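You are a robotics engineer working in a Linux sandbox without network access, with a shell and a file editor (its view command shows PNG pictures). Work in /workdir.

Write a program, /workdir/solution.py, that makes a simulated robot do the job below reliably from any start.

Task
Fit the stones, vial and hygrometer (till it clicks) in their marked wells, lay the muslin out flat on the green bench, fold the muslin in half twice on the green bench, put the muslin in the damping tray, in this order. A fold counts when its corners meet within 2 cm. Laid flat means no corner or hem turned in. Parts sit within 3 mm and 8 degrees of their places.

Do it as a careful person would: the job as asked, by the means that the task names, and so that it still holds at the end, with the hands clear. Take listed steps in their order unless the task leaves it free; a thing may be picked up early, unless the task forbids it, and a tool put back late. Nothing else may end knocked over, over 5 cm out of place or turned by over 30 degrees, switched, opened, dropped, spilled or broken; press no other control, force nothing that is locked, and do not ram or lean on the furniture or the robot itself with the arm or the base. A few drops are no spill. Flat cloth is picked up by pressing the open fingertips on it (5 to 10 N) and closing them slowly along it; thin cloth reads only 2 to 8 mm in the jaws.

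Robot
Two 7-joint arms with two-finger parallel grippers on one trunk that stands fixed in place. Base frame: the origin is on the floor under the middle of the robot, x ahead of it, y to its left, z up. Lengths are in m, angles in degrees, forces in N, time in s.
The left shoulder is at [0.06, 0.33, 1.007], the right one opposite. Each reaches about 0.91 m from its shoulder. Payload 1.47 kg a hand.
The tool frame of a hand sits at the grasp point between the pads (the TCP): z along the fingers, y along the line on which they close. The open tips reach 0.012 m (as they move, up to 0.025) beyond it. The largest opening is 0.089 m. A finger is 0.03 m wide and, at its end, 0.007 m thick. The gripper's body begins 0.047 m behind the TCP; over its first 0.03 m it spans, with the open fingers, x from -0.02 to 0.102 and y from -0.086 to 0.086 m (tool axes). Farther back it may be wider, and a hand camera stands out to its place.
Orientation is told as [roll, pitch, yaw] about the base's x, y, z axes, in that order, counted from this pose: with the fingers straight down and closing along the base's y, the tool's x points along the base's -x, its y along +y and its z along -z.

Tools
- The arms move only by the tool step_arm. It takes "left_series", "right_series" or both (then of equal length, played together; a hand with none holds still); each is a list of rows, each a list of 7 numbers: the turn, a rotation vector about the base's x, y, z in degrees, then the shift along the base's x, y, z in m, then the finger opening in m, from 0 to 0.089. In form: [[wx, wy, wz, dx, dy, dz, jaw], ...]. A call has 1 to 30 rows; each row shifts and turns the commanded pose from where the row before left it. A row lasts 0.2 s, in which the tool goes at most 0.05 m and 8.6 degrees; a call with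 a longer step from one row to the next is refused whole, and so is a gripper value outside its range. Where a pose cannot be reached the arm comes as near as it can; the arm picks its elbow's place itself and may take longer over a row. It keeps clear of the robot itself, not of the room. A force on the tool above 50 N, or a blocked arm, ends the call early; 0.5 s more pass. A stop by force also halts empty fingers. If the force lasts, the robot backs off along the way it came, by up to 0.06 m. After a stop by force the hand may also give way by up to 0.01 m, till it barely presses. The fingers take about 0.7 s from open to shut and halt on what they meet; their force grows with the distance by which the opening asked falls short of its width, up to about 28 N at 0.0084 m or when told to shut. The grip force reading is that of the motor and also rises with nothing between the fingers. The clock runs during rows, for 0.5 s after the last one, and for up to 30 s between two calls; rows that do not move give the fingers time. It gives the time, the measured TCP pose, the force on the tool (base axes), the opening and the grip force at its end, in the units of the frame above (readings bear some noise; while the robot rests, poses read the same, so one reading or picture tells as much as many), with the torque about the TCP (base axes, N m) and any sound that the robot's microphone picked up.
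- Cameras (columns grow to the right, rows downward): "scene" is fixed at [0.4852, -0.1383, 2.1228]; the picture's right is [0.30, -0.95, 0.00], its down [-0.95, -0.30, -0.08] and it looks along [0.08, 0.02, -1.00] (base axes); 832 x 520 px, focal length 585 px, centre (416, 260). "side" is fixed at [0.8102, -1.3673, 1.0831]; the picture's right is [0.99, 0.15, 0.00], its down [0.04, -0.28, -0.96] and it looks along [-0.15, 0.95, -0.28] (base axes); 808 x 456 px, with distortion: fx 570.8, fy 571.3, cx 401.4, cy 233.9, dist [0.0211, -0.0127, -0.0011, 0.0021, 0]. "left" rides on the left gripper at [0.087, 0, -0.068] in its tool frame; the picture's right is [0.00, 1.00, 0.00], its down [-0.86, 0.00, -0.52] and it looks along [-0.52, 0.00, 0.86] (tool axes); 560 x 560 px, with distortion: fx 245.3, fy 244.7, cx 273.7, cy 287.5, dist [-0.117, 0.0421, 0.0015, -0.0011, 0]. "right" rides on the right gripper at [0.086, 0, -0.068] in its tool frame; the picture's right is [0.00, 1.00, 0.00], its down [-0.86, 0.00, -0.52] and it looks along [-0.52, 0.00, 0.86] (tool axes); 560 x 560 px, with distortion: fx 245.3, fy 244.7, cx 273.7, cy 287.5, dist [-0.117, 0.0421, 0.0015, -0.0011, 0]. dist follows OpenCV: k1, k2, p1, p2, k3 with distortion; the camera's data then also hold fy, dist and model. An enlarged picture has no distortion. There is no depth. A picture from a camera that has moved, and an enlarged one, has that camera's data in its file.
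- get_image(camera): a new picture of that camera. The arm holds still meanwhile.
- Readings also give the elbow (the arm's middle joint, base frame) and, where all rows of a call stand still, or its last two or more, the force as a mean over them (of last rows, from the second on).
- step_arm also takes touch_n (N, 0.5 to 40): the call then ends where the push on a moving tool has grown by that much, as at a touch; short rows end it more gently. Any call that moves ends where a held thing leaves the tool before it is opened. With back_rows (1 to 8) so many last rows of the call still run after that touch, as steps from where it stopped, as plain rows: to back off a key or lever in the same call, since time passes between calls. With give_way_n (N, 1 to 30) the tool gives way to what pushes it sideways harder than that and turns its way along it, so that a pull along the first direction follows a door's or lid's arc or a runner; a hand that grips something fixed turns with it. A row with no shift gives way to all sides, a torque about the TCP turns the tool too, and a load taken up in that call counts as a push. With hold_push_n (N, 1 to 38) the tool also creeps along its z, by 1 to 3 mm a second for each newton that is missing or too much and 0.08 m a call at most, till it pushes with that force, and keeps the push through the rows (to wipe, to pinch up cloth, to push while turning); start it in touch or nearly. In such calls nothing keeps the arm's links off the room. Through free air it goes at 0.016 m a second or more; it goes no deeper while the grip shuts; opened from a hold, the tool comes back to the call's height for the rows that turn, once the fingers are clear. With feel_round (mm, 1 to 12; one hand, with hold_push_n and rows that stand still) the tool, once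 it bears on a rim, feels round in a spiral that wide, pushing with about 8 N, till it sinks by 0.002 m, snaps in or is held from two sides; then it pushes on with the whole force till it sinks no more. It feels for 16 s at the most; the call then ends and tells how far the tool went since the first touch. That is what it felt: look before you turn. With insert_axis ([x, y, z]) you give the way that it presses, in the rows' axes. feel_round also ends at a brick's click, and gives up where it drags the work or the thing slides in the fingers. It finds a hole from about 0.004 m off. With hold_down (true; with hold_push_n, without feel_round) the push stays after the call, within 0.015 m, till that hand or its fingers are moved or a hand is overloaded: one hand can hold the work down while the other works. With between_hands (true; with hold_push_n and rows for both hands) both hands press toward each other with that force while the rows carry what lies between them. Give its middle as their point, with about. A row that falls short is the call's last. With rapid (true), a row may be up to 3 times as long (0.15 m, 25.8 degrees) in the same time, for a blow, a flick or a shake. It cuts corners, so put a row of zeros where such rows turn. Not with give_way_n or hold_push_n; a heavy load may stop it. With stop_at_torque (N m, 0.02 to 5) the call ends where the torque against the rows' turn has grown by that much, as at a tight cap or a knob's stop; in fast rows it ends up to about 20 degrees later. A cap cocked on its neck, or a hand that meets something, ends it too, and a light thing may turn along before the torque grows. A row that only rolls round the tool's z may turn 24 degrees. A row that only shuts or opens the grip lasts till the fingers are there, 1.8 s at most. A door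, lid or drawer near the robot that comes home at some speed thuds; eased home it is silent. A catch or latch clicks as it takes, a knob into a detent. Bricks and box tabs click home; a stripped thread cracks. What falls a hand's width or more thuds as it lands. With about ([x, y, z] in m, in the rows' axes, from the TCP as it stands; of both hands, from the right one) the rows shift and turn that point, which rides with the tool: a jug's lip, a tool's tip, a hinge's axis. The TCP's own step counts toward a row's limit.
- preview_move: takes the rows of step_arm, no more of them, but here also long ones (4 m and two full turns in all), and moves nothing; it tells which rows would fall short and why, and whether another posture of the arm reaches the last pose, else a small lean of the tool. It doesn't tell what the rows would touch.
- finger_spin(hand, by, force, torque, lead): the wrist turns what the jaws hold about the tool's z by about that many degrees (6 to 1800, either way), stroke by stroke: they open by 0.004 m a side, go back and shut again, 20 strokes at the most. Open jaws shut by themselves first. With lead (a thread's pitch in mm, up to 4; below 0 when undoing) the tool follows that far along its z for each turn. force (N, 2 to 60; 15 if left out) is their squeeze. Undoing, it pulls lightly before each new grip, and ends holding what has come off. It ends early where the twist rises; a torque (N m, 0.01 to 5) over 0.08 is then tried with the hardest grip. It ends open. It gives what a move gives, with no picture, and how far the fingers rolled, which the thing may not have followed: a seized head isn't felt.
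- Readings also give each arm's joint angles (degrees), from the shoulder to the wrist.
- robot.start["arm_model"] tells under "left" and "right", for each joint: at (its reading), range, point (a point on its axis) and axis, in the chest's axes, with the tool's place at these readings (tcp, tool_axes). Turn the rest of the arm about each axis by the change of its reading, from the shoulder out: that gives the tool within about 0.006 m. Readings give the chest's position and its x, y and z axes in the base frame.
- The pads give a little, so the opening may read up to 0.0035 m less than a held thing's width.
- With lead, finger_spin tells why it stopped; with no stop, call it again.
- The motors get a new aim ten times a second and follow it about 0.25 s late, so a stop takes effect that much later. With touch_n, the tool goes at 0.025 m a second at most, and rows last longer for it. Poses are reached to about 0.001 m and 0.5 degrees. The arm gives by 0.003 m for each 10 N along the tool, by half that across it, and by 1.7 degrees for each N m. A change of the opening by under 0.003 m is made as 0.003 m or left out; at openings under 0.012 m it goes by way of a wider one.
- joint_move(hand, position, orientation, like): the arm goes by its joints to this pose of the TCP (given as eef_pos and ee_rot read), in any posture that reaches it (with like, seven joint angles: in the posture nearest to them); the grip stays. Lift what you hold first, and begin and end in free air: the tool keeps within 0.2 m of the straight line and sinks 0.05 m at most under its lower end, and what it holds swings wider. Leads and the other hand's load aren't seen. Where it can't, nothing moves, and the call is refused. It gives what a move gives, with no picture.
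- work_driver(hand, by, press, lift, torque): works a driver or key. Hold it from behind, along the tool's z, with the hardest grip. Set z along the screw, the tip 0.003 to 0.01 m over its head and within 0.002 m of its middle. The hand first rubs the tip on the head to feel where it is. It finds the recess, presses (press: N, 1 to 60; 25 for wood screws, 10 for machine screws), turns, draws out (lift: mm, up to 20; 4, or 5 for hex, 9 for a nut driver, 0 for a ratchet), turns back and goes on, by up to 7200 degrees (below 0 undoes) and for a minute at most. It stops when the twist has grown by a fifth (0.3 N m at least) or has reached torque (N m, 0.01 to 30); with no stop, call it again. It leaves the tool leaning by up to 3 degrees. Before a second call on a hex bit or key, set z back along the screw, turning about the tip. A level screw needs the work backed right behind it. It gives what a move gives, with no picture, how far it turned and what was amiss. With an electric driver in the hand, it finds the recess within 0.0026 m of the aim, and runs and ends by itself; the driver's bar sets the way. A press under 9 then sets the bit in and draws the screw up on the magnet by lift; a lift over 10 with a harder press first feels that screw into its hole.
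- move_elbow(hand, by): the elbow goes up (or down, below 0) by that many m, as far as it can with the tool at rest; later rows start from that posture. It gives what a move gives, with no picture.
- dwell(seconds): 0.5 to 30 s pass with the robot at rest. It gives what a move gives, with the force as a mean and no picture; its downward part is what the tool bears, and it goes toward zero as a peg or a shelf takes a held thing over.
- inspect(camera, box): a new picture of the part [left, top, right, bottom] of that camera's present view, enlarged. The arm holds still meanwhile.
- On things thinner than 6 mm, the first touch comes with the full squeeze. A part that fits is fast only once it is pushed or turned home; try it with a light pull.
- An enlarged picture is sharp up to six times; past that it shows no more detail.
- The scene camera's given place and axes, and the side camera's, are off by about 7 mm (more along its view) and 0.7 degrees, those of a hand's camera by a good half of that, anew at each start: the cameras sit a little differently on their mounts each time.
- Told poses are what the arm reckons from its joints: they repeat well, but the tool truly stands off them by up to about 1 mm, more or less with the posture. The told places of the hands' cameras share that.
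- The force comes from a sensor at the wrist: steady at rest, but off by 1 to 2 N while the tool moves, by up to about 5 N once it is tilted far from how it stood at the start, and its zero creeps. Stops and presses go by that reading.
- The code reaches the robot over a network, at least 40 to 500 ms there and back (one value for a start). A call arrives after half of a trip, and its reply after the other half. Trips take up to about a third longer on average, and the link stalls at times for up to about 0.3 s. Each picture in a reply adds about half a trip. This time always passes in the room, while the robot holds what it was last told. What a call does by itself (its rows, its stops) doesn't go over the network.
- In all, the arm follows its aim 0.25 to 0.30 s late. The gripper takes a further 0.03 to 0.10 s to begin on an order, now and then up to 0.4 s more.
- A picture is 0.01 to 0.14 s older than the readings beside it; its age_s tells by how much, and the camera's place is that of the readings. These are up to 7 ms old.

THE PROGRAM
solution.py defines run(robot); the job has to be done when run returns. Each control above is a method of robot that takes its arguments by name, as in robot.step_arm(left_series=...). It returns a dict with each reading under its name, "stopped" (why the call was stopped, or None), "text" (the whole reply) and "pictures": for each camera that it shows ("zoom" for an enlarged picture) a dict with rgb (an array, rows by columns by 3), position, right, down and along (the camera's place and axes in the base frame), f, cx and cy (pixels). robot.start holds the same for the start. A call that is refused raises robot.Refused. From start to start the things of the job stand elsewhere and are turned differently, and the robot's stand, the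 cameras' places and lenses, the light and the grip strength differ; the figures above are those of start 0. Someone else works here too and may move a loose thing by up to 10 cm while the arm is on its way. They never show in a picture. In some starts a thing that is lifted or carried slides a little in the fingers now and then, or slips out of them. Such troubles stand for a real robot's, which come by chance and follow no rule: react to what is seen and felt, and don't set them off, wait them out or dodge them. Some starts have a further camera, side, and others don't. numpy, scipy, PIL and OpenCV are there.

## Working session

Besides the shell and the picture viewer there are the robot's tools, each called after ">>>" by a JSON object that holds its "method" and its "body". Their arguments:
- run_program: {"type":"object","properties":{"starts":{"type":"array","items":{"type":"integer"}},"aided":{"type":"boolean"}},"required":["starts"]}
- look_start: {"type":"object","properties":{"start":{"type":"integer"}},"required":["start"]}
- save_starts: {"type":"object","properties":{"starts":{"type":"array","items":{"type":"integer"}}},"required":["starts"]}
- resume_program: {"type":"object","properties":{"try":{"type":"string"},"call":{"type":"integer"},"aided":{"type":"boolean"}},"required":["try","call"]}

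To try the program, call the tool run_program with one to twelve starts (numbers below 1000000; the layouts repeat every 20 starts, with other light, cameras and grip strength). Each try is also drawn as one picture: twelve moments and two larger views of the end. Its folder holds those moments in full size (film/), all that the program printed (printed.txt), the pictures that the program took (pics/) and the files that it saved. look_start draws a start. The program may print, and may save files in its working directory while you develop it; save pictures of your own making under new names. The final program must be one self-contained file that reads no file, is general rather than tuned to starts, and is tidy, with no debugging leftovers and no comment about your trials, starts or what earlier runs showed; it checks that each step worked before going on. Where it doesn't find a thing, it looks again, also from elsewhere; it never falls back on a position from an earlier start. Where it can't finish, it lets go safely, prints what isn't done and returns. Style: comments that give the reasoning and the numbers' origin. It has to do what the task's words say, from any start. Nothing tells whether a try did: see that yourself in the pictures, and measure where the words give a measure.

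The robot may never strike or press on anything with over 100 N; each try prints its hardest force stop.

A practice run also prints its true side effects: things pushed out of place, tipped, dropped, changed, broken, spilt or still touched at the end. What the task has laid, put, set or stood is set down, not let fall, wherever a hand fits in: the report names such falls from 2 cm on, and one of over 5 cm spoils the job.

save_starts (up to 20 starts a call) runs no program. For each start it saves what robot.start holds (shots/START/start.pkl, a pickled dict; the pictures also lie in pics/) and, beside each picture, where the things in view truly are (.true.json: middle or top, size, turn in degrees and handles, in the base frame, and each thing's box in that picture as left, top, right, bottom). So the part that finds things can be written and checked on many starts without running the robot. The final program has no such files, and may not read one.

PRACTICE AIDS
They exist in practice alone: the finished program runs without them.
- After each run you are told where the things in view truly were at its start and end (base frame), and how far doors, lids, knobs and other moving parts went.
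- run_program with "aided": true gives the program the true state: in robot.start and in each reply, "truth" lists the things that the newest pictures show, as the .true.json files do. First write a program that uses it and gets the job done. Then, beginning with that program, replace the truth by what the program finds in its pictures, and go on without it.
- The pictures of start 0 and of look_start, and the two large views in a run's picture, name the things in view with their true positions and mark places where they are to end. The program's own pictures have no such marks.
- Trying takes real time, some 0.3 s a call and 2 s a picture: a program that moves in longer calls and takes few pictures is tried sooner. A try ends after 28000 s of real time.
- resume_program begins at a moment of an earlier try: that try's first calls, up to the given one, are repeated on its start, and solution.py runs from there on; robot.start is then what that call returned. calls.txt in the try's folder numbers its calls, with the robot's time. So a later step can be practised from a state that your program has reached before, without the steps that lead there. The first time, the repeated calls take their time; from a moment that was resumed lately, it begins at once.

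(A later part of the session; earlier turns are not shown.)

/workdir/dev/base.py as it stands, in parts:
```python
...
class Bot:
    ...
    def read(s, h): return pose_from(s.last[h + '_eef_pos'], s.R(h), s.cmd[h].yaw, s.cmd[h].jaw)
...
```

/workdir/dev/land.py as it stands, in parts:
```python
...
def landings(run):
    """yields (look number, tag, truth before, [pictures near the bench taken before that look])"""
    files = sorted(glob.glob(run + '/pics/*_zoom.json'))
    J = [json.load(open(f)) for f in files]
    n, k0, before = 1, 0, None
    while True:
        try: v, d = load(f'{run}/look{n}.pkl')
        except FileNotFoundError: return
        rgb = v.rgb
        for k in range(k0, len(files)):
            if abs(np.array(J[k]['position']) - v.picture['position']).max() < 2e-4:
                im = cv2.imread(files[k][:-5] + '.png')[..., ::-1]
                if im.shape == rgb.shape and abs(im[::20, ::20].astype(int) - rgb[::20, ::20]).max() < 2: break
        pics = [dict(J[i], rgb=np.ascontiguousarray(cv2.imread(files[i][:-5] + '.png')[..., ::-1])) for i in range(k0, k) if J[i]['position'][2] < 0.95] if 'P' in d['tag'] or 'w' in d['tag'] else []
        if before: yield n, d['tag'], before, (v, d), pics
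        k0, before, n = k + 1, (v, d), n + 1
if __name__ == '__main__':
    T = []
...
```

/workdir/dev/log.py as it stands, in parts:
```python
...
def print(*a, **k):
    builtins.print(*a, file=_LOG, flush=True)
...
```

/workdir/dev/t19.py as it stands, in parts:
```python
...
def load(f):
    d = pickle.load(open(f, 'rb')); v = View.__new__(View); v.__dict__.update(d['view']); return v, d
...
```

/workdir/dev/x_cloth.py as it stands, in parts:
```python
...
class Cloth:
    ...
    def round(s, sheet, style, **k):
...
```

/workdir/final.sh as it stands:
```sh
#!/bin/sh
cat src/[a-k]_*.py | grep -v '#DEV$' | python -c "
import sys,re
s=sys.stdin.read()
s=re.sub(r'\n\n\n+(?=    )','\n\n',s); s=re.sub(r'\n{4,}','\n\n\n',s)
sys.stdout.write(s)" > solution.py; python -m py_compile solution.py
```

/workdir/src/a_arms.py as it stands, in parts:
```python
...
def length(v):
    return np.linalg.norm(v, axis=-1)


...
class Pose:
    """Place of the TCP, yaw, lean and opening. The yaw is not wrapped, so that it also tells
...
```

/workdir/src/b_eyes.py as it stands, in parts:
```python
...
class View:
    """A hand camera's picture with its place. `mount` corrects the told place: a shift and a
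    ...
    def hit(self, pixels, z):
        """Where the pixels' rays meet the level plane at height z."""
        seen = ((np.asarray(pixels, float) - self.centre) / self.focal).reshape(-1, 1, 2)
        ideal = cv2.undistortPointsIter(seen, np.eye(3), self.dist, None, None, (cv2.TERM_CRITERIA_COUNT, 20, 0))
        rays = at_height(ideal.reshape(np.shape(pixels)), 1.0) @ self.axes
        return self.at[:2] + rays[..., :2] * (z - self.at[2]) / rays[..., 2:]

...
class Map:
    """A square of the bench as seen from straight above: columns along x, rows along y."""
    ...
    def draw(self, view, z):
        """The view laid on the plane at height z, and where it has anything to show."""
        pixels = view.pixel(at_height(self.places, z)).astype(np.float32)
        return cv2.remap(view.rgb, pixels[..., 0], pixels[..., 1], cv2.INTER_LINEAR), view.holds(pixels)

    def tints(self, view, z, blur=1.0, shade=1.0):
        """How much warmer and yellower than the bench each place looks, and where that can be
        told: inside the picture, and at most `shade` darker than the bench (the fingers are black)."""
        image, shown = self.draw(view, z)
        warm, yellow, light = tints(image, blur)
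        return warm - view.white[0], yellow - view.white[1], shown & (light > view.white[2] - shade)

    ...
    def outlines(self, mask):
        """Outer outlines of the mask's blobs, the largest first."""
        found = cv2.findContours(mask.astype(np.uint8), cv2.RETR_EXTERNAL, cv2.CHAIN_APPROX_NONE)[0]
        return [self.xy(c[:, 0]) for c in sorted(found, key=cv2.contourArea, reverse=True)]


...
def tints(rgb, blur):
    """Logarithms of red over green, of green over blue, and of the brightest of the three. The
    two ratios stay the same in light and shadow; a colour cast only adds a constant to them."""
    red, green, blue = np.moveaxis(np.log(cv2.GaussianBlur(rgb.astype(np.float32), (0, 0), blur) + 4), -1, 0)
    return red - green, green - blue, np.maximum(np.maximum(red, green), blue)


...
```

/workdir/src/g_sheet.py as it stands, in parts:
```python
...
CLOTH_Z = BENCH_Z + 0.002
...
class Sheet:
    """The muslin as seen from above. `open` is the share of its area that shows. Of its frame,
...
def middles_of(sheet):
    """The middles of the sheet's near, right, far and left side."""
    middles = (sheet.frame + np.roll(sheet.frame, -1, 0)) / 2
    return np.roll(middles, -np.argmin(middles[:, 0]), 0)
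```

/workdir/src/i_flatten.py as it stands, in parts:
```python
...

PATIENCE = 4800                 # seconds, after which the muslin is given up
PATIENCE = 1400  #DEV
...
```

```bash
cd /workdir; sed -i 's/^PATIENCE = 4800 /PATIENCE = 3000 /' src/i_flatten.py; ./final.sh; grep -n PATIENCE solution.py; grep -c '#DEV' solution.py; cp solution.py final_B.py; cp -r src src_bak9
```

```text
1205:PATIENCE = 3000                 # seconds, after which the muslin is given up
1474:        while self.arms.reply['time'] < PATIENCE:
0
```

>>> {"method": "run_program", "body": {"starts": [400,401,402,403,404,405,406,407,408,409,410,411]}}

```text
start 400: the program ran to its end; ended at 1768 s after 889 calls; force stops 0; side effects: none; picture: runs/057_start400/film.png
truly, at the start (base frame, m): damping tray middle [0.473, -0.455, 0.745], turned -3.0 degrees; clay stone middle [0.413, -0.562, 0.749], turned 177.0 degrees; clay stone middle [0.416, -0.494, 0.749], turned 177.0 degrees; clay stone middle [0.419, -0.427, 0.749], turned 177.0 degrees; water vial middle [0.528, -0.458, 0.774], turned 177.0 degrees; hygrometer middle [0.523, -0.558, 0.748], turned -3.0 degrees; muslin middle [0.637, 0.291, 0.752], its own corners [[0.654, 0.315, 0.734], [0.727, 0.339, 0.746], [0.583, 0.263, 0.768], [0.489, 0.279, 0.734]], 21% lying open; green bench top [0.68, -0.18, 0.73], turned -90.0 degrees; damper top [0.471, -0.498, 0.737], turned -3.0 degrees
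truly, at the end (base frame, m): damping tray middle [0.473, -0.455, 0.745], turned -3.0 degrees; clay stone middle [0.471, -0.324, 0.749], turned 177.0 degrees; clay stone middle [0.427, -0.321, 0.749], turned 177.0 degrees; clay stone middle [0.384, -0.32, 0.749], turned 177.0 degrees; water vial middle [0.514, -0.325, 0.774], turned 177.0 degrees; hygrometer middle [0.567, -0.329, 0.748], turned -2.0 degrees; muslin middle [0.478, -0.489, 0.741], its own corners [[0.559, -0.404, 0.748], [0.567, -0.422, 0.743], [0.565, -0.414, 0.744], [0.559, -0.411, 0.745]], 26% lying open; green bench top [0.68, -0.18, 0.73], turned -90.0 degrees; damper top [0.471, -0.498, 0.737], turned -3.0 degrees
  201 s: the parts sit in their wells
  426 s: the muslin lies flat (333 x 353 mm)
  489 s: a fold is not true, so the muslin is laid out again
  786 s: the muslin lies flat (334 x 351 mm)
  825 s: a fold is not true, so the muslin is laid out again
 1122 s: the muslin lies flat (334 x 353 mm)
 1234 s: a fold is not true, so the muslin is laid out again
 1610 s: the muslin lies flat (334 x 354 mm)
 1726 s: it is folded twice (173 x 183 mm)
 1767 s: it lies in the tray

start 401: the program ran to its end; ended at 3020 s after 1521 calls; force stops 0; side effects: none; picture: runs/057_start401/film.png
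truly, at the start (base frame, m): damping tray middle [0.417, -0.452, 0.745], turned -1.0 degrees; clay stone middle [0.361, -0.561, 0.749], turned 179.0 degrees; clay stone middle [0.362, -0.493, 0.749], turned 179.0 degrees; clay stone middle [0.363, -0.425, 0.749], turned 179.0 degrees; water vial middle [0.472, -0.453, 0.774], turned 179.0 degrees; hygrometer middle [0.471, -0.553, 0.748], turned -1.0 degrees; muslin middle [0.603, 0.324, 0.752], its own corners [[0.617, 0.384, 0.731], [0.698, 0.327, 0.743], [0.575, 0.279, 0.753], [0.521, 0.374, 0.731]], 16% lying open; green bench top [0.58, -0.18, 0.73], turned -90.0 degrees; damper top [0.417, -0.495, 0.737], turned -1.0 degrees; filter flannel middle [0.675, -0.653, 0.75], its own corners [[0.663, -0.658, 0.731], [0.598, -0.74, 0.74], [0.628, -0.741, 0.771], [0.797, -0.591, 0.731]], 26% lying open
truly, at the end (base frame, m): damping tray middle [0.417, -0.452, 0.745], turned -1.0 degrees; clay stone middle [0.411, -0.322, 0.749], turned 179.0 degrees; clay stone middle [0.367, -0.321, 0.749], turned 179.0 degrees; clay stone middle [0.323, -0.32, 0.749], turned 179.0 degrees; water vial middle [0.454, -0.322, 0.774], turned 179.0 degrees; hygrometer middle [0.507, -0.323, 0.748], turned -1.0 degrees; muslin middle [0.51, 0.097, 0.733], its own corners [[0.337, 0.267, 0.731], [0.341, -0.068, 0.731], [0.672, -0.016, 0.733], [0.686, 0.249, 0.733]], 91% lying open; green bench top [0.58, -0.18, 0.73], turned -90.0 degrees; damper top [0.417, -0.495, 0.737], turned -1.0 degrees
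  204 s: the parts sit in their wells
  449 s: the muslin lies flat (332 x 354 mm)
  557 s: a fold is not true, so the muslin is laid out again
 1032 s: the muslin lies flat (334 x 350 mm)
 1077 s: a fold is not true, so the muslin is laid out again
 1809 s: the muslin lies flat (332 x 350 mm)
 1844 s: a fold is not true, so the muslin is laid out again
 2130 s: the muslin lies flat (334 x 351 mm)
 2236 s: a fold is not true, so the muslin is laid out again
Stopped: the muslin would not lie flat. Not done: lay the muslin out flat; fold it twice; put it in the tray.

start 402: the program ran to its end; ended at 3012 s after 1379 calls; force stops 0; side effects: none; picture: runs/057_start402/film.png
truly, at the start (base frame, m): damping tray middle [0.374, -0.443, 0.745], turned -172.0 degrees; clay stone middle [0.414, -0.326, 0.749], turned 8.0 degrees; clay stone middle [0.423, -0.394, 0.749], turned 8.0 degrees; clay stone middle [0.432, -0.461, 0.749], turned 8.0 degrees; water vial middle [0.32, -0.45, 0.774], turned 8.0 degrees; hygrometer middle [0.306, -0.351, 0.748], turned -172.0 degrees; muslin middle [0.534, 0.27, 0.747], its own corners [[0.589, 0.259, 0.731], [0.632, 0.229, 0.74], [0.479, 0.326, 0.746], [0.42, 0.321, 0.731]], 23% lying open; green bench top [0.58, -0.18, 0.73], turned -90.0 degrees; damper top [0.368, -0.4, 0.737], turned -172.0 degrees
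truly, at the end (base frame, m): damping tray middle [0.374, -0.443, 0.745], turned -172.0 degrees; clay stone middle [0.4, -0.572, 0.749], turned 7.0 degrees; clay stone middle [0.443, -0.565, 0.749], turned 8.0 degrees; clay stone middle [0.487, -0.56, 0.749], turned 8.0 degrees; water vial middle [0.356, -0.577, 0.774], turned 8.0 degrees; hygrometer middle [0.304, -0.584, 0.748], turned -172.0 degrees; muslin middle [0.585, 0.085, 0.732], its own corners [[0.743, -0.092, 0.731], [0.419, -0.07, 0.748], [0.431, 0.26, 0.739], [0.757, 0.253, 0.744]], 95% lying open; green bench top [0.58, -0.18, 0.73], turned -90.0 degrees; damper top [0.368, -0.4, 0.737], turned -172.0 degrees; filter flannel middle [0.675, -0.653, 0.75], its own corners [[0.663, -0.658, 0.731], [0.598, -0.74, 0.74], [0.628, -0.741, 0.771], [0.798, -0.591, 0.731]], 26% lying open
  219 s: the parts sit in their wells
  439 s: the muslin lies flat (332 x 351 mm)
  534 s: a fold is not true, so the muslin is laid out again
  870 s: the muslin lies flat (332 x 349 mm)
  911 s: a fold is not true, so the muslin is laid out again
 1914 s: the muslin lies flat (332 x 352 mm)
 2022 s: a fold is not true, so the muslin is laid out again
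 2362 s: the muslin lies flat (330 x 353 mm)
 2411 s: a fold is not true, so the muslin is laid out again
Stopped: the muslin would not lie flat. Not done: lay the muslin out flat; fold it twice; put it in the tray.

start 403: the program ran to its end; ended at 3009 s after 1366 calls; force stops 0; side effects: none; picture: runs/057_start403/film.png
truly, at the start (base frame, m): damping tray middle [0.383, -0.423, 0.745], turned -22.0 degrees; clay stone middle [0.292, -0.505, 0.749], turned 158.0 degrees; clay stone middle [0.317, -0.442, 0.749], turned 158.0 degrees; clay stone middle [0.342, -0.379, 0.749], turned 158.0 degrees; water vial middle [0.435, -0.443, 0.774], turned 158.0 degrees; hygrometer middle [0.398, -0.536, 0.748], turned -22.0 degrees; muslin middle [0.52, 0.327, 0.753], its own corners [[0.535, 0.359, 0.737], [0.61, 0.338, 0.753], [0.448, 0.284, 0.757], [0.379, 0.327, 0.733]], 15% lying open; green bench top [0.58, -0.18, 0.73], turned -90.0 degrees; damper top [0.368, -0.463, 0.737], turned -22.0 degrees
truly, at the end (base frame, m): damping tray middle [0.383, -0.423, 0.745], turned -22.0 degrees; clay stone middle [0.424, -0.299, 0.749], turned 158.0 degrees; clay stone middle [0.383, -0.282, 0.749], turned 158.0 degrees; clay stone middle [0.343, -0.266, 0.749], turned 158.0 degrees; water vial middle [0.464, -0.314, 0.774], turned 158.0 degrees; hygrometer middle [0.514, -0.334, 0.748], turned -22.0 degrees; muslin middle [0.372, 0.099, 0.737], its own corners [[0.398, 0.285, 0.731], [0.365, 0.204, 0.733], [0.46, -0.062, 0.731], [0.473, -0.033, 0.731]], 41% lying open; green bench top [0.58, -0.18, 0.73], turned -90.0 degrees; damper top [0.368, -0.463, 0.737], turned -22.0 degrees
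  224 s: the parts sit in their wells
  631 s: the muslin lies flat (327 x 354 mm)
  740 s: a fold is not true, so the muslin is laid out again
 1099 s: the muslin lies flat (332 x 353 mm)
 1140 s: a fold is not true, so the muslin is laid out again
 1473 s: the muslin lies flat (330 x 353 mm)
 1598 s: it is folded twice (171 x 182 mm)
 1644 s: a fold is not true, so the muslin is laid out again
 2070 s: the muslin lies flat (330 x 352 mm)
 2191 s: it is folded twice (173 x 181 mm)
 2239 s: a fold is not true, so the muslin is laid out again
 2898 s: the muslin lies flat (331 x 353 mm)
 2942 s: a fold is not true, so the muslin is laid out again
Stopped: the muslin would not lie flat. Not done: lay the muslin out flat; fold it twice; put it in the tray.

start 404: the program ran to its end; ended at 3014 s after 1343 calls; force stops 0; side effects: none; picture: runs/057_start404/film.png
truly, at the start (base frame, m): damping tray middle [0.398, -0.531, 0.745], turned -9.0 degrees; clay stone middle [0.327, -0.631, 0.749], turned 171.0 degrees; clay stone middle [0.338, -0.564, 0.749], turned 171.0 degrees; clay stone middle [0.348, -0.497, 0.749], turned 171.0 degrees; water vial middle [0.453, -0.539, 0.774], turned 171.0 degrees; hygrometer middle [0.438, -0.638, 0.748], turned -9.0 degrees; muslin middle [0.543, 0.252, 0.755], its own corners [[0.557, 0.299, 0.731], [0.63, 0.301, 0.748], [0.492, 0.199, 0.755], [0.406, 0.273, 0.731]], 15% lying open; green bench top [0.63, -0.23, 0.73], turned -90.0 degrees; damper top [0.392, -0.573, 0.737], turned -9.0 degrees
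truly, at the end (base frame, m): damping tray middle [0.398, -0.531, 0.745], turned -9.0 degrees; clay stone middle [0.409, -0.401, 0.749], turned 171.0 degrees; clay stone middle [0.367, -0.394, 0.749], turned 171.0 degrees; clay stone middle [0.324, -0.387, 0.749], turned 171.0 degrees; water vial middle [0.453, -0.407, 0.774], turned 171.0 degrees; hygrometer middle [0.505, -0.414, 0.748], turned -9.0 degrees; muslin middle [0.586, 0.027, 0.732], its own corners [[0.749, -0.136, 0.746], [0.426, -0.142, 0.739], [0.42, 0.209, 0.732], [0.755, 0.195, 0.731]], 93% lying open; green bench top [0.63, -0.23, 0.73], turned -90.0 degrees; damper top [0.392, -0.573, 0.737], turned -9.0 degrees
  247 s: the parts sit in their wells
  559 s: the muslin lies flat (332 x 350 mm)
  677 s: a fold is not true, so the muslin is laid out again
 1516 s: the muslin lies flat (333 x 354 mm)
 1616 s: a fold is not true, so the muslin is laid out again
Stopped: the muslin would not lie flat. Not done: lay the muslin out flat; fold it twice; put it in the tray.

start 405: the program ran to its end; ended at 3036 s after 1366 calls; force stops 1, the hardest at 50 N; side effects: none; picture: runs/057_start405/film.png
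truly, at the start (base frame, m): damping tray middle [0.411, -0.387, 0.745], turned -176.0 degrees; clay stone middle [0.459, -0.274, 0.749], turned 4.0 degrees; clay stone middle [0.463, -0.342, 0.749], turned 4.0 degrees; clay stone middle [0.467, -0.41, 0.749], turned 4.0 degrees; water vial middle [0.356, -0.391, 0.774], turned 4.0 degrees; hygrometer middle [0.35, -0.291, 0.748], turned -176.0 degrees; muslin middle [0.573, 0.356, 0.751], its own corners [[0.574, 0.389, 0.734], [0.631, 0.44, 0.75], [0.501, 0.337, 0.741], [0.445, 0.294, 0.732]], 19% lying open; green bench top [0.58, -0.13, 0.73], turned -90.0 degrees; damper top [0.408, -0.344, 0.737], turned -176.0 degrees
truly, at the end (base frame, m): damping tray middle [0.411, -0.387, 0.745], turned -176.0 degrees; clay stone middle [0.428, -0.518, 0.749], turned 4.0 degrees; clay stone middle [0.471, -0.515, 0.749], turned 4.0 degrees; clay stone middle [0.515, -0.511, 0.749], turned 4.0 degrees; water vial middle [0.384, -0.52, 0.774], turned 4.0 degrees; hygrometer middle [0.331, -0.523, 0.748], turned -176.0 degrees; muslin middle [0.428, 0.107, 0.734], its own corners [[0.566, 0.286, 0.736], [0.398, 0.228, 0.736], [0.395, -0.061, 0.736], [0.545, -0.035, 0.739]], 69% lying open; green bench top [0.58, -0.13, 0.73], turned -90.0 degrees; damper top [0.408, -0.344, 0.737], turned -176.0 degrees
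  238 s: the parts sit in their wells
  969 s: the muslin lies flat (331 x 354 mm)
 1008 s: a fold is not true, so the muslin is laid out again
 1310 s: the muslin lies flat (332 x 353 mm)
 1400 s: a fold is not true, so the muslin is laid out again
 1740 s: the muslin lies flat (333 x 348 mm)
 1814 s: a fold is not true, so the muslin is laid out again
 2427 s: the muslin lies flat (332 x 346 mm)
 2476 s: a fold is not true, so the muslin is laid out again
Stopped: the muslin would not lie flat. Not done: lay the muslin out flat; fold it twice; put it in the tray.

start 406: the program ran to its end; ended at 3004 s after 1445 calls; force stops 0; side effects: none; picture: runs/057_start406/film.png
truly, at the start (base frame, m): damping tray middle [0.469, -0.233, 0.745], turned -89.0 degrees; clay stone middle [0.358, -0.18, 0.749], turned 91.0 degrees; clay stone middle [0.426, -0.178, 0.749], turned 91.0 degrees; clay stone middle [0.493, -0.177, 0.749], turned 91.0 degrees; water vial middle [0.47, -0.288, 0.774], turned 91.0 degrees; hygrometer middle [0.37, -0.29, 0.748], turned -89.0 degrees; muslin middle [0.619, 0.326, 0.752], its own corners [[0.662, 0.345, 0.731], [0.721, 0.341, 0.749], [0.565, 0.32, 0.745], [0.517, 0.315, 0.731]], 18% lying open; green bench top [0.68, -0.08, 0.73], turned -90.0 degrees; damper top [0.426, -0.233, 0.737], turned -89.0 degrees
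truly, at the end (base frame, m): damping tray middle [0.465, -0.253, 0.745], turned -82.0 degrees; clay stone middle [0.594, -0.227, 0.749], turned 98.0 degrees; clay stone middle [0.588, -0.183, 0.749], turned 98.0 degrees; clay stone middle [0.582, -0.14, 0.749], turned 98.0 degrees; water vial middle [0.6, -0.27, 0.774], turned 98.0 degrees; hygrometer middle [0.607, -0.322, 0.748], turned -82.0 degrees; muslin middle [0.653, 0.139, 0.735], its own corners [[0.519, -0.047, 0.736], [0.697, -0.019, 0.732], [0.678, 0.308, 0.732], [0.506, 0.302, 0.739]], 69% lying open; green bench top [0.68, -0.08, 0.73], turned -90.0 degrees; damper top [0.423, -0.259, 0.737], turned -82.0 degrees
  211 s: the parts sit in their wells
  883 s: the muslin lies flat (330 x 354 mm)
  946 s: a fold is not true, so the muslin is laid out again
 1300 s: the muslin lies flat (327 x 352 mm)
 1342 s: a fold is not true, so the muslin is laid out again
Stopped: the muslin would not lie flat. Not done: lay the muslin out flat; fold it twice; put it in the tray.

start 407: the program ran to its end; ended at 3028 s after 1365 calls; force stops 0; side effects: none; picture: runs/057_start407/film.png
truly, at the start (base frame, m): damping tray middle [0.39, -0.42, 0.745], turned 163.0 degrees; clay stone middle [0.475, -0.331, 0.749], turned -17.0 degrees; clay stone middle [0.455, -0.396, 0.749], turned -17.0 degrees; clay stone middle [0.435, -0.461, 0.749], turned -17.0 degrees; water vial middle [0.337, -0.404, 0.774], turned -17.0 degrees; hygrometer middle [0.367, -0.308, 0.748], turned 163.0 degrees; muslin middle [0.6, 0.27, 0.755], its own corners [[0.639, 0.279, 0.731], [0.686, 0.296, 0.753], [0.534, 0.265, 0.779], [0.457, 0.288, 0.731]], 16% lying open; green bench top [0.58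, -0.18, 0.73], turned -90.0 degrees; damper top [0.403, -0.379, 0.737], turned 163.0 degrees; filter flannel middle [0.675, -0.653, 0.75], its own corners [[0.663, -0.658, 0.731], [0.598, -0.74, 0.74], [0.628, -0.741, 0.771], [0.797, -0.591, 0.731]], 26% lying open
truly, at the end (base frame, m): damping tray middle [0.39, -0.42, 0.745], turned 163.0 degrees; clay stone middle [0.359, -0.548, 0.749], turned -17.0 degrees; clay stone middle [0.401, -0.561, 0.749], turned -9.0 degrees; clay stone middle [0.443, -0.574, 0.749], turned -17.0 degrees; water vial middle [0.317, -0.535, 0.774], turned -17.0 degrees; hygrometer middle [0.267, -0.519, 0.748], turned 163.0 degrees; muslin middle [0.484, 0.059, 0.739], its own corners [[0.527, 0.152, 0.735], [0.644, -0.047, 0.739], [0.468, 0.181, 0.731], [0.353, 0.199, 0.738]], 44% lying open; green bench top [0.58, -0.18, 0.73], turned -90.0 degrees; damper top [0.403, -0.379, 0.737], turned 163.0 degrees; cork tip stand middle [0.735, 0.075, 0.568], turned 90.0 degrees
  238 s: the parts sit in their wells
  526 s: the muslin lies flat (328 x 349 mm)
  630 s: it is folded twice (170 x 185 mm)
  677 s: a fold is not true, so the muslin is laid out again
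 1752 s: the muslin lies flat (334 x 352 mm)
 1800 s: a fold is not true, so the muslin is laid out again
 2038 s: the muslin lies flat (332 x 351 mm)
 2082 s: a fold is not true, so the muslin is laid out again
 2850 s: the muslin lies flat (333 x 350 mm)
 2947 s: it is folded twice (173 x 182 mm)
 2995 s: a fold is not true, so the muslin is laid out again
Stopped: the muslin would not lie flat. Not done: lay the muslin out flat; fold it twice; put it in the tray.

start 408: the program ran to its end; ended at 1676 s after 849 calls; force stops 0; side effects: none; picture: runs/057_start408/film.png
truly, at the start (base frame, m): damping tray middle [0.374, -0.465, 0.745], turned 19.0 degrees; clay stone middle [0.358, -0.587, 0.749], turned -161.0 degrees; clay stone middle [0.336, -0.523, 0.749], turned -161.0 degrees; clay stone middle [0.313, -0.459, 0.749], turned -161.0 degrees; water vial middle [0.426, -0.447, 0.774], turned -161.0 degrees; hygrometer middle [0.459, -0.541, 0.748], turned 19.0 degrees; muslin middle [0.588, 0.273, 0.752], its own corners [[0.59, 0.324, 0.731], [0.661, 0.332, 0.752], [0.565, 0.206, 0.731], [0.438, 0.266, 0.737]], 18% lying open; green bench top [0.58, -0.18, 0.73], turned -90.0 degrees; damper top [0.388, -0.506, 0.737], turned 19.0 degrees; filter flannel middle [0.675, -0.653, 0.75], its own corners [[0.663, -0.658, 0.731], [0.598, -0.74, 0.74], [0.628, -0.741, 0.771], [0.798, -0.591, 0.731]], 26% lying open
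truly, at the end (base frame, m): damping tray middle [0.374, -0.465, 0.745], turned 19.0 degrees; clay stone middle [0.323, -0.344, 0.749], turned -161.0 degrees; clay stone middle [0.281, -0.359, 0.749], turned -161.0 degrees; clay stone middle [0.24, -0.374, 0.749], turned -161.0 degrees; water vial middle [0.364, -0.33, 0.774], turned -161.0 degrees; hygrometer middle [0.414, -0.312, 0.748], turned 19.0 degrees; muslin middle [0.388, -0.501, 0.74], its own corners [[0.438, -0.395, 0.743], [0.426, -0.399, 0.753], [0.436, -0.397, 0.738], [0.443, -0.398, 0.738]], 26% lying open; green bench top [0.58, -0.18, 0.73], turned -90.0 degrees; damper top [0.388, -0.506, 0.737], turned 19.0 degrees
  241 s: the parts sit in their wells
  439 s: the muslin lies flat (329 x 351 mm)
  506 s: a fold is not true, so the muslin is laid out again
  848 s: the muslin lies flat (330 x 354 mm)
  888 s: a fold is not true, so the muslin is laid out again
 1168 s: the muslin lies flat (332 x 351 mm)
 1207 s: a fold is not true, so the muslin is laid out again
 1531 s: the muslin lies flat (332 x 354 mm)
 1635 s: it is folded twice (174 x 185 mm)
 1675 s: it lies in the tray

start 409: the program ran to its end; ended at 2731 s after 1413 calls; force stops 0; side effects: none; picture: runs/057_start409/film.png
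truly, at the start (base frame, m): damping tray middle [0.467, -0.307, 0.745], turned 57.0 degrees; clay stone middle [0.531, -0.412, 0.749], turned -123.0 degrees; clay stone middle [0.473, -0.375, 0.749], turned -123.0 degrees; clay stone middle [0.416, -0.339, 0.749], turned -123.0 degrees; water vial middle [0.497, -0.26, 0.774], turned -123.0 degrees; hygrometer middle [0.581, -0.314, 0.748], turned 57.0 degrees; muslin middle [0.578, 0.359, 0.75], its own corners [[0.61, 0.372, 0.731], [0.69, 0.347, 0.747], [0.519, 0.392, 0.748], [0.473, 0.418, 0.731]], 20% lying open; green bench top [0.63, -0.13, 0.73], turned -90.0 degrees; damper top [0.504, -0.33, 0.737], turned 57.0 degrees
truly, at the end (base frame, m): damping tray middle [0.468, -0.307, 0.745], turned 57.0 degrees; clay stone middle [0.353, -0.243, 0.749], turned -123.0 degrees; clay stone middle [0.329, -0.28, 0.749], turned -123.0 degrees; clay stone middle [0.305, -0.317, 0.749], turned -123.0 degrees; water vial middle [0.381, -0.235, 0.76], turned -171.0 degrees; hygrometer middle [0.405, -0.162, 0.748], turned 50.0 degrees; muslin middle [0.502, -0.322, 0.74], its own corners [[0.472, -0.208, 0.738], [0.478, -0.212, 0.745], [0.476, -0.21, 0.747], [0.475, -0.214, 0.75]], 26% lying open; green bench top [0.63, -0.13, 0.73], turned -90.0 degrees; damper top [0.504, -0.33, 0.737], turned 57.0 degrees
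  272 s: the parts sit in their wells
  812 s: the muslin lies flat (332 x 350 mm)
  896 s: a fold is not true, so the muslin is laid out again
 2602 s: the muslin lies flat (334 x 353 mm)
 2690 s: it is folded twice (171 x 182 mm)
 2730 s: it lies in the tray

start 410: the program ran to its end; ended at 3011 s after 1436 calls; force stops 0; side effects: none; picture: runs/057_start410/film.png
truly, at the start (base frame, m): damping tray middle [0.421, -0.522, 0.745], turned 7.0 degrees; clay stone middle [0.379, -0.637, 0.749], turned -173.0 degrees; clay stone middle [0.371, -0.57, 0.749], turned -173.0 degrees; clay stone middle [0.363, -0.502, 0.749], turned -173.0 degrees; water vial middle [0.476, -0.515, 0.774], turned -173.0 degrees; hygrometer middle [0.487, -0.615, 0.748], turned 7.0 degrees; muslin middle [0.532, 0.191, 0.753], its own corners [[0.534, 0.229, 0.732], [0.619, 0.226, 0.74], [0.502, 0.145, 0.765], [0.386, 0.171, 0.733]], 17% lying open; green bench top [0.58, -0.23, 0.73], turned -90.0 degrees; damper top [0.426, -0.564, 0.737], turned 7.0 degrees; filter flannel middle [0.675, -0.703, 0.75], its own corners [[0.663, -0.708, 0.731], [0.598, -0.79, 0.74], [0.628, -0.791, 0.771], [0.798, -0.641, 0.731]], 26% lying open
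truly, at the end (base frame, m): damping tray middle [0.421, -0.522, 0.745], turned 7.0 degrees; clay stone middle [0.398, -0.393, 0.749], turned -173.0 degrees; clay stone middle [0.354, -0.397, 0.749], turned -173.0 degrees; clay stone middle [0.31, -0.402, 0.749], turned -173.0 degrees; water vial middle [0.441, -0.388, 0.774], turned -173.0 degrees; hygrometer middle [0.493, -0.381, 0.748], turned 7.0 degrees; muslin middle [0.483, 0.014, 0.732], its own corners [[0.648, 0.193, 0.731], [0.315, 0.18, 0.737], [0.319, -0.122, 0.731], [0.64, -0.16, 0.731]], 95% lying open; green bench top [0.58, -0.23, 0.73], turned -90.0 degrees; damper top [0.426, -0.564, 0.737], turned 7.0 degrees; filter flannel middle [0.675, -0.703, 0.75], its own corners [[0.663, -0.708, 0.731], [0.598, -0.79, 0.74], [0.628, -0.791, 0.771], [0.798, -0.641, 0.731]], 26% lying open
  244 s: the parts sit in their wells
  439 s: the muslin lies flat (334 x 353 mm)
  554 s: a fold is not true, so the muslin is laid out again
  847 s: the muslin lies flat (331 x 352 mm)
  889 s: a fold is not true, so the muslin is laid out again
 1327 s: the muslin lies flat (334 x 350 mm)
 1433 s: a fold is not true, so the muslin is laid out again
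 2106 s: the muslin lies flat (334 x 347 mm)
 2211 s: a fold is not true, so the muslin is laid out again
Stopped: the muslin would not lie flat. Not done: lay the muslin out flat; fold it twice; put it in the tray.

start 411: the program ran to its end; ended at 1004 s after 559 calls; force stops 0; side effects: none; picture: runs/057_start411/film.png
truly, at the start (base frame, m): damping tray middle [0.342, -0.477, 0.745], turned -172.0 degrees; clay stone middle [0.382, -0.361, 0.749], turned 8.0 degrees; clay stone middle [0.391, -0.428, 0.749], turned 8.0 degrees; clay stone middle [0.4, -0.495, 0.749], turned 8.0 degrees; water vial middle [0.287, -0.484, 0.774], turned 8.0 degrees; hygrometer middle [0.274, -0.385, 0.748], turned -172.0 degrees; muslin middle [0.562, 0.201, 0.75], its own corners [[0.598, 0.223, 0.731], [0.677, 0.185, 0.739], [0.484, 0.231, 0.757], [0.438, 0.257, 0.731]], 22% lying open; green bench top [0.58, -0.23, 0.73], turned -90.0 degrees; damper top [0.336, -0.434, 0.737], turned -172.0 degrees; filter flannel middle [0.675, -0.703, 0.75], its own corners [[0.663, -0.708, 0.731], [0.598, -0.79, 0.74], [0.628, -0.791, 0.771], [0.797, -0.641, 0.731]], 26% lying open
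truly, at the end (base frame, m): damping tray middle [0.342, -0.477, 0.745], turned -172.0 degrees; clay stone middle [0.367, -0.606, 0.749], turned 8.0 degrees; clay stone middle [0.411, -0.6, 0.749], turned 8.0 degrees; clay stone middle [0.454, -0.594, 0.749], turned 8.0 degrees; water vial middle [0.324, -0.612, 0.774], turned 8.0 degrees; hygrometer middle [0.272, -0.619, 0.748], turned -172.0 degrees; muslin middle [0.33, -0.421, 0.739], its own corners [[0.391, -0.321, 0.738], [0.382, -0.321, 0.74], [0.387, -0.322, 0.738], [0.394, -0.324, 0.738]], 26% lying open; green bench top [0.58, -0.23, 0.73], turned -90.0 degrees; damper top [0.336, -0.434, 0.737], turned -172.0 degrees
  236 s: the parts sit in their wells
  567 s: the muslin lies flat (335 x 345 mm)
  601 s: a fold is not true, so the muslin is laid out again
  872 s: the muslin lies flat (331 x 347 mm)
  961 s: it is folded twice (171 x 185 mm)
 1003 s: it lies in the tray
```

```bash
cd /workdir; ls runs/057_start400/ ; ls runs/057_start400/pics | tail -8; cat runs/057_start400/pics/$(ls runs/057_start400/pics | grep json | tail -1); awk '{print}' runs/057_start400/calls.txt | sed -n '395,440p' | cut -c1-200; nproc; cat dev/pk.py; cat src/b_eyes.py | head -90
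```

```text
calls.txt
film
film.png
pics
printed.txt
solution.py
940_right.json
940_right.png
942_zoom.json
942_zoom.png
954_right.json
954_right.png
956_zoom.json
956_zoom.png
{"position": [0.4715, -0.4995, 1.2311], "right": [-0.3811, -0.9245, -0.0002], "down": [-0.8737, 0.3601, 0.3271], "along": [-0.3023, 0.1249, -0.945], "f": 360.0, "cx": 276.8, "cy": 446.7, "age_s": 0.025}395 663.0 s step_arm
396 666.2 s step_arm
397 668.1 s step_arm
398 670.6 s step_arm
399 676.0 s step_arm
400 678.0 s step_arm
401 680.0 s step_arm
402 683.4 s step_arm
403 683.5 s inspect
404 688.9 s step_arm
405 689.0 s inspect
406 689.2 s inspect
407 690.7 s step_arm
408 692.5 s step_arm
409 694.1 s step_arm
410 697.0 s step_arm
411 698.0 s step_arm
412 701.4 s step_arm
413 703.0 s step_arm
414 705.0 s step_arm
415 710.2 s step_arm
416 711.7 s step_arm
417 713.0 s step_arm
418 716.2 s step_arm
419 717.6 s step_arm
420 721.3 s step_arm
421 721.4 s inspect
422 726.4 s step_arm
423 726.5 s inspect
424 728.8 s step_arm
425 730.5 s step_arm
426 736.7 s step_arm
427 738.3 s step_arm
428 739.8 s step_arm
429 739.9 s inspect
430 741.0 s step_arm
431 741.1 s inspect
432 745.1 s step_arm
433 745.2 s inspect
434 746.7 s step_arm
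435 748.6 s step_arm
436 754.9 s step_arm
437 757.3 s step_arm
438 758.8 s step_arm
439 758.9 s inspect
440 760.8 s step_arm
2
exec(open('dev/crop.py').read().split("if __name__")[0])
# pk.py run/start:look,look ... : packets, enlarged, with true corners numbered
T=[]
for a in sys.argv[1:]:
    run,looks=a.split(':')
    for i in looks.split(','):
        v,d=load(f'runs/{run.replace("/","_start")}/look{i}.pkl'); s=Sheet(d['outline'])
        half=0.125 if s.open<0.35 else 0.2
        plan=Map(s.centre,half,half/240); z=CLOTH_Z+0.008*('tray' in d['tag']); im=plan.draw(v,z)[0]
        im=np.clip((im.astype(float)-60)*1.5,0,255).astype(np.uint8)
        C=np.array(d['truth'].get('own_corners',[[0,0,0]]))
        for k,q in enumerate(C): cv2.circle(im,tuple(map(int,plan.cells(v.cast(q,z)))),3,[(0,0,255),(255,0,0),(255,0,255),(0,0,0)][k],-1)
        im=np.ascontiguousarray(im[::-1]); cv2.putText(im,'%s:%s %s'%(run[4:],i,d['tag']),(4,16),0,0.55,(255,255,0),1); T.append(cv2.resize(im,(480,480)))
        print(a,i,((C-[*C[:,:2].mean(0),0.73])*1e3).round().astype(int).tolist())
T+=[T[0]*0]*(-len(T)%4)
cv2.imwrite('v/m.png',np.vstack([np.hstack(T[i:i+4]) for i in range(0,len(T),4)])[...,::-1])


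# ---------------------------------------------------------------- cameras

CAMERA_IN_TOOL = np.array([0.087, 0, -0.068])
CAMERA_AXES = np.array([[0, 1, 0], [-0.855, 0, -0.519], [-0.519, 0, 0.855]])     # right, down, along


class View:
    """A hand camera's picture with its place. `mount` corrects the told place: a shift and a
    rotation vector, both in the tool's axes. `white` is the bench's tint in this camera."""

    def __init__(self, picture, tool, mount, white):
        self.picture, self.tool, self.white, self.rgb = picture, tool, white, picture['rgb']
        tool_axes = tool.axes
        self.at = np.array(picture['position'], float) + tool_axes @ mount[:3]
        told = np.array([picture['right'], picture['down'], picture['along']], float)
        self.axes = told @ Rotation.from_rotvec(tool_axes @ mount[3:6]).as_matrix().T
        self.focal = np.array([picture['f'], picture.get('fy') or picture['f']])
        self.centre = np.array([picture['cx'], picture['cy']]) - 0.5    # array indices are pixel middles
        self.dist = np.zeros(5) if picture.get('dist') is None else np.array(picture['dist'], float)

    def mounted(self, mount):
        return View(self.picture, self.tool, mount, self.white)

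    def pixel(self, points):
        c = (np.asarray(points, float) - self.at) @ self.axes.T
        x, y = np.moveaxis(np.clip(c[..., :2] / np.maximum(c[..., 2:], 1e-4), -3, 3), -1, 0)
        k1, k2, p1, p2, k3 = self.dist
        r = x * x + y * y
        g = 1 + r * (k1 + r * (k2 + r * k3))
        return self.centre + self.focal * np.stack([x * g + 2 * p1 * x * y + p2 * (r + 2 * x * x),
                                                    y * g + p1 * (r + 2 * y * y) + 2 * p2 * x * y], -1)

    def holds(self, pixels, margin=1):
        size = np.array(self.rgb.shape[1::-1])
        return np.all((pixels >= margin) & (pixels <= size - 1 - margin), -1)

    def hit(self, pixels, z):
        """Where the pixels' rays meet the level plane at height z."""
        seen = ((np.asarray(pixels, float) - self.centre) / self.focal).reshape(-1, 1, 2)
        ideal = cv2.undistortPointsIter(seen, np.eye(3), self.dist, None, None, (cv2.TERM_CRITERIA_COUNT, 20, 0))
        rays = at_height(ideal.reshape(np.shape(pixels)), 1.0) @ self.axes
        return self.at[:2] + rays[..., :2] * (z - self.at[2]) / rays[..., 2:]

    def cast(self, points, z):
        """Where points in space appear on the level plane at height z."""
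        rays = np.asarray(points, float) - self.at
        return self.at[:2] + rays[..., :2] * (z - self.at[2]) / rays[..., 2:]


class Map:
    """A square of the bench as seen from straight above: columns along x, rows along y."""

    def __init__(self, centre, half, cell):
        self.origin, self.cell = np.asarray(centre, float)[:2] - half, cell
        self.size = int(round(2 * half / cell))
        steps = np.arange(self.size)
        self.places = self.xy(np.stack(np.meshgrid(steps, steps), -1))

    def xy(self, cells):
        return self.origin + np.asarray(cells, float) * self.cell

    def cells(self, xy):
        return (np.asarray(xy, float) - self.origin) / self.cell

    def draw(self, view, z):
        """The view laid on the plane at height z, and where it has anything to show."""
        pixels = view.pixel(at_height(self.places, z)).astype(np.float32)
        return cv2.remap(view.rgb, pixels[..., 0], pixels[..., 1], cv2.INTER_LINEAR), view.holds(pixels)

    def tints(self, view, z, blur=1.0, shade=1.0):
        """How much warmer and yellower than the bench each place looks, and where that can be
        told: inside the picture, and at most `shade` darker than the bench (the fingers are black)."""
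        image, shown = self.draw(view, z)
        warm, yellow, light = tints(image, blur)
        return warm - view.white[0], yellow - view.white[1], shown & (light > view.white[2] - shade)

    def region(self, polygon):
        mask = np.zeros((self.size, self.size), np.uint8)
        return cv2.fillPoly(mask, [np.round(self.cells(polygon) * 16).astype(np.int32)], 1, shift=4) > 0

    def outlines(self, mask):
        """Outer outlines of the mask's blobs, the largest first."""
        found = cv2.findContours(mask.astype(np.uint8), cv2.RETR_EXTERNAL, cv2.CHAIN_APPROX_NONE)[0]
        return [self.xy(c[:, 0]) for c in sorted(found, key=cv2.contourArea, reverse=True)]


def sample(image, pixels):
    return ndimage.map_coordinates(image, [pixels[..., 1], pixels[..., 0]], order=1, mode='nearest')
```

```bash
cd /workdir; cat > dev/fb.py <<'E'
import sys, glob, json, re
exec(open('final_B.py').read())
def looks(run):
    T=[float(l.split()[1]) for l in open(run+'/calls.txt') if ' inspect' in l]
    N=[int(l.split()[0]) for l in open(run+'/calls.txt') if ' inspect' in l]
    Z=sorted(glob.glob(run+'/pics/*_zoom.json'),key=lambda f:int(f.split('/')[-1].split('_')[0]))
    assert len(T)==len(Z),(len(T),len(Z))
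    return [(t,n,f,json.load(open(f))) for t,n,f in zip(T,N,Z)]
def view(f,j):
    j=dict(j,rgb=cv2.imread(f[:-4]+'png')[...,::-1].copy())
    return View(j,Pose([0,0,0],0),np.zeros(6),np.zeros(3))
def sheet_of(v,z=CLOTH_Z):
    c=v.hit(np.array(v.rgb.shape[1::-1])/2,z); plan=Map(c,0.4,0.001)
    warm,yel,shown=plan.tints(v,z,1.2,shade=99)
    w=np.percentile(warm[shown],15)
    im,_=plan.draw(v,z); light=tints(im,1.2)[2]
    m=shown&(warm-w>0.13)&(light>np.median(light[shown])-1.0)
    m=cv2.morphologyEx(m.astype(np.uint8),cv2.MORPH_OPEN,np.ones((3,3),np.uint8))
    O=[o for o in plan.outlines(m) if len(o)>200]
    o=min(O,key=lambda o:length(o.mean(0)-c))
    return Sheet(o)
def tile(v,s,text,half=0.21,px=400,z=CLOTH_Z):
    plan=Map(s.centre,half,2*half/px); im=plan.draw(v,z)[0]
    im=np.clip((im.astype(float)-50)*1.4,0,255).astype(np.uint8)
    im=np.ascontiguousarray(np.rot90(im.transpose(1,0,2),2))
    for k,l in enumerate(text.split('\n')): cv2.putText(im,l,(4,14+15*k),0,0.45,(255,255,0),1)
    return im
def save(T,name,n=5):
    T+=[T[0]*0]*(-len(T)%n)
    cv2.imwrite(name,np.vstack([np.hstack(T[i:i+n]) for i in range(0,len(T),n)])[...,::-1])
def events(run):
    return [(int(m[1]),m[2]) for m in re.finditer(r'(\d+) s: (.*)',open(run+'/printed.txt').read())]
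if __name__=='__main__':
    F1,F2=[],[]
    for run in sorted(glob.glob('runs/057*')):
        L=[l for l in looks(run) if l[3]['position'][2]>1.18 and abs(l[3]['f']-360)<30]; E=events(run)
        for (t0,a),(t1,b) in zip(E,E[1:]):
            if 'flat' not in a: continue
            S=[l for l in L if t0-1.5<l[0]<t1+1]
            out=[]
            for k,l in enumerate(S):
                v=view(l[2],l[3])
                try: s=sheet_of(v)
                except Exception as e: out.append('?'); continue
                n,r,f,le=middles_of(s)
                d='x%.0f y%.0f'%(length(f-n)*1e3,length(le-r)*1e3)
                d2='%s g%.0f d%.0f'%((s.size*1e3).round().astype(int).ravel().tolist(),s.gaps.max()*1e3,s.dent*1e3)
                out.append('%d: %s %s'%(l[0],d,d2 if k else 'c%.2f,%.2f'%tuple(s.centre)))
                if k==len(S)-1 and 'not true' in b: (F1 if s.open>0.37 else F2).append(tile(v,s,run[-3:]+' %d #%d '%(l[0],l[1])+out[0].split(': ')[1]+'\n'+d2,half=0.21 if s.open>0.37 else 0.14))
            print(run[-3:],'OK ' if 'twice' in b else 'BAD',' | '.join(out))
    save(F1,'v/f1.png'); save(F2,'v/f2.png')
E
python dev/fb.py
```

```text
400 BAD 426: x331 y351 c0.48,0.06 | 469: x167 y358 [168, 166, 362, 353] g6 d2 | 489: x167 y344 [168, 169, 326, 362] g13 d7
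400 BAD 785: x349 y332 c0.58,0.09 | 824: x165 y355 [172, 158, 358, 352] g17 d6
400 BAD 1121: x332 y351 c0.52,0.10 | 1160: x168 y357 [169, 168, 355, 359] g11 d2 | 1234: x201 y194 [161, 227, 191, 216] g46 d28
400 OK  1609: x307 y447 c0.43,0.22 | 1657: x167 y355 [165, 169, 354, 356] g5 d2 | 1726: x182 y172 [166, 178, 181, 183] g9 d2
401 BAD 449: x328 y349 c0.50,0.09 | 491: x166 y352 [167, 164, 351, 354] g5 d3 | 557: x181 y170 [169, 172, 181, 181] g12 d2
401 BAD 1031: x344 y329 c0.62,0.11 | 1076: x167 y353 [166, 168, 355, 352] g14 d2
401 BAD 1809: x326 y345 c0.59,0.11 | 1844: x159 y349 [163, 156, 348, 349] g4 d9
401 BAD 2129: x329 y346 c0.48,0.14 | 2173: x165 y356 [162, 169, 352, 360] g12 d3 | 2236: x166 y339 [165, 167, 336, 342] g13 d8
402 BAD 439: x333 y352 c0.51,0.08 | 485: x168 y360 [168, 168, 365, 356] g5 d4 | 534: x188 y178 [172, 185, 181, 195] g20 d4
402 BAD 870: x350 y333 c0.51,0.08 | 911: x169 y362 [168, 169, 360, 363] g15 d2
402 BAD 1914: x333 y353 c0.52,0.09 | 1961: x170 y360 [167, 172, 362, 357] g12 d2 | 2022: x186 y173 [171, 174, 181, 191] g10 d1
402 BAD 2362: x331 y354 c0.51,0.09 | 2411: x159 y358 [157, 162, 361, 355] g5 d11
403 BAD 631: x329 y356 c0.51,0.19 | 675: x168 y359 [167, 170, 359, 359] g3 d2 | 740: x192 y173 [168, 179, 177, 207] g27 d3
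403 BAD 1098: x333 y355 c0.56,0.16 | 1140: x164 y360 [154, 174, 363, 358] g18 d7
403 OK  1473: x332 y355 c0.51,0.10 | 1519: x168 y359 [167, 170, 361, 357] g2 d2 | 1598: x182 y172 [170, 173, 181, 184] g5 d1
403 OK  2070: x331 y353 c0.58,0.10 | 2116: x169 y359 [167, 170, 359, 359] g2 d1 | 2191: x182 y173 [173, 174, 179, 185] g6 d1
403 BAD 2898: x332 y354 c0.59,0.10 | 2941: x168 y363 [166, 169, 359, 366] g14 d2
404 BAD 559: x331 y350 c0.51,0.02 | 604: x169 y358 [167, 170, 353, 363] g9 d2 | 677: x186 y171 [175, 167, 183, 189] g11 d1
404 BAD 1516: x332 y353 c0.51,0.02 | 1554: x171 y359 [171, 171, 357, 361] g5 d1 | 1616: x183 y174 [169, 178, 180, 187] g8 d1
405 BAD 969: x328 y351 c0.51,0.09 | 1007: x167 y355 [168, 166, 353, 358] g13 d2
405 BAD 1310: x328 y349 c0.61,0.13 | 1354: x166 y354 [164, 168, 354, 355] g6 d2 | 1400: x168 y328 [169, 170, 310, 346] g13 d6
405 BAD 1740: x345 y329 c0.60,0.13 | 1790: x167 y354 [166, 168, 353, 356] g12 d4 | 1814: x169 y332 [170, 170, 352, 312] g17 d9
405 BAD 2425: x329 y343 c0.72,-0.05 | 2427: x329 y343 [324, 334, 348, 338] g6 d4 | 2475: x167 y351 [166, 169, 353, 348] g15 d4
406 BAD 883: x330 y354 c0.58,0.12 | 925: x168 y359 [167, 169, 358, 359] g1 d1 | 946: x169 y339 [171, 168, 355, 323] g13 d7
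406 BAD 1300: x328 y352 c0.60,0.11 | 1342: x157 y355 [153, 160, 359, 351] g6 d13
407 OK  526: x328 y349 c0.51,0.11 | 574: x168 y359 [167, 169, 354, 365] g7 d3 | 630: x185 y170 [169, 171, 183, 188] g6 d1
407 BAD 1752: x352 y333 c0.51,0.10 | 1800: x170 y358 [170, 170, 356, 359] g14 d2
407 BAD 2038: x332 y351 c0.51,0.09 | 2082: x170 y359 [170, 169, 357, 361] g15 d3
407 OK  2850: x350 y334 c0.55,0.06 | 2896: x170 y358 [170, 170, 355, 361] g5 d2 | 2947: x183 y173 [172, 174, 181, 184] g6 d1
408 BAD 439: x327 y348 c0.49,0.08 | 480: x168 y354 [166, 170, 352, 357] g4 d3 | 506: x167 y339 [167, 168, 353, 324] g11 d8
408 BAD 848: x328 y352 c0.62,0.13 | 888: x167 y353 [165, 169, 355, 351] g13 d2
408 BAD 1168: x329 y350 c0.59,0.07 | 1207: x168 y355 [168, 169, 354, 356] g16 d1
408 OK  1530: x330 y352 c0.59,0.11 | 1573: x168 y356 [166, 170, 356, 357] g4 d2 | 1635: x184 y173 [170, 177, 180, 188] g9 d2
409 BAD 812: x332 y351 c0.59,0.15 | 843: x166 y358 [165, 167, 360, 356] g8 d2 | 896: x170 y335 [170, 171, 321, 350] g12 d6
409 OK  2601: x334 y354 c0.57,0.17 | 2643: x167 y358 [165, 169, 358, 358] g8 d2 | 2690: x182 y171 [170, 173, 181, 182] g3 d1
410 BAD 439: x360 y340 c0.51,0.03 | 484: x174 y369 [174, 173, 369, 369] g7 d2 | 554: x186 y176 [171, 180, 186, 187] g13 d1
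410 BAD 846: x337 y359 c0.58,0.02 | 888: x163 y366 [167, 160, 364, 368] g8 d9
410 BAD 1327: x356 y340 c0.58,0.01 | 1371: x172 y362 [172, 172, 361, 363] g4 d3 | 1433: x173 y334 [175, 173, 350, 317] g12 d7
410 BAD 2105: x354 y340 c0.58,0.01 | 2151: x173 y363 [173, 173, 366, 360] g6 d3 | 2211: x198 y186 [178, 194, 194, 203] g21 d4
411 BAD 566: x334 y345 c0.59,0.06 | 601: x170 y357 [170, 171, 352, 362] g17 d2
411 OK  872: x346 y331 c0.58,0.06 | 917: x168 y358 [166, 169, 354, 361] g5 d3 | 961: x185 y171 [170, 173, 181, 189] g6 d1
```

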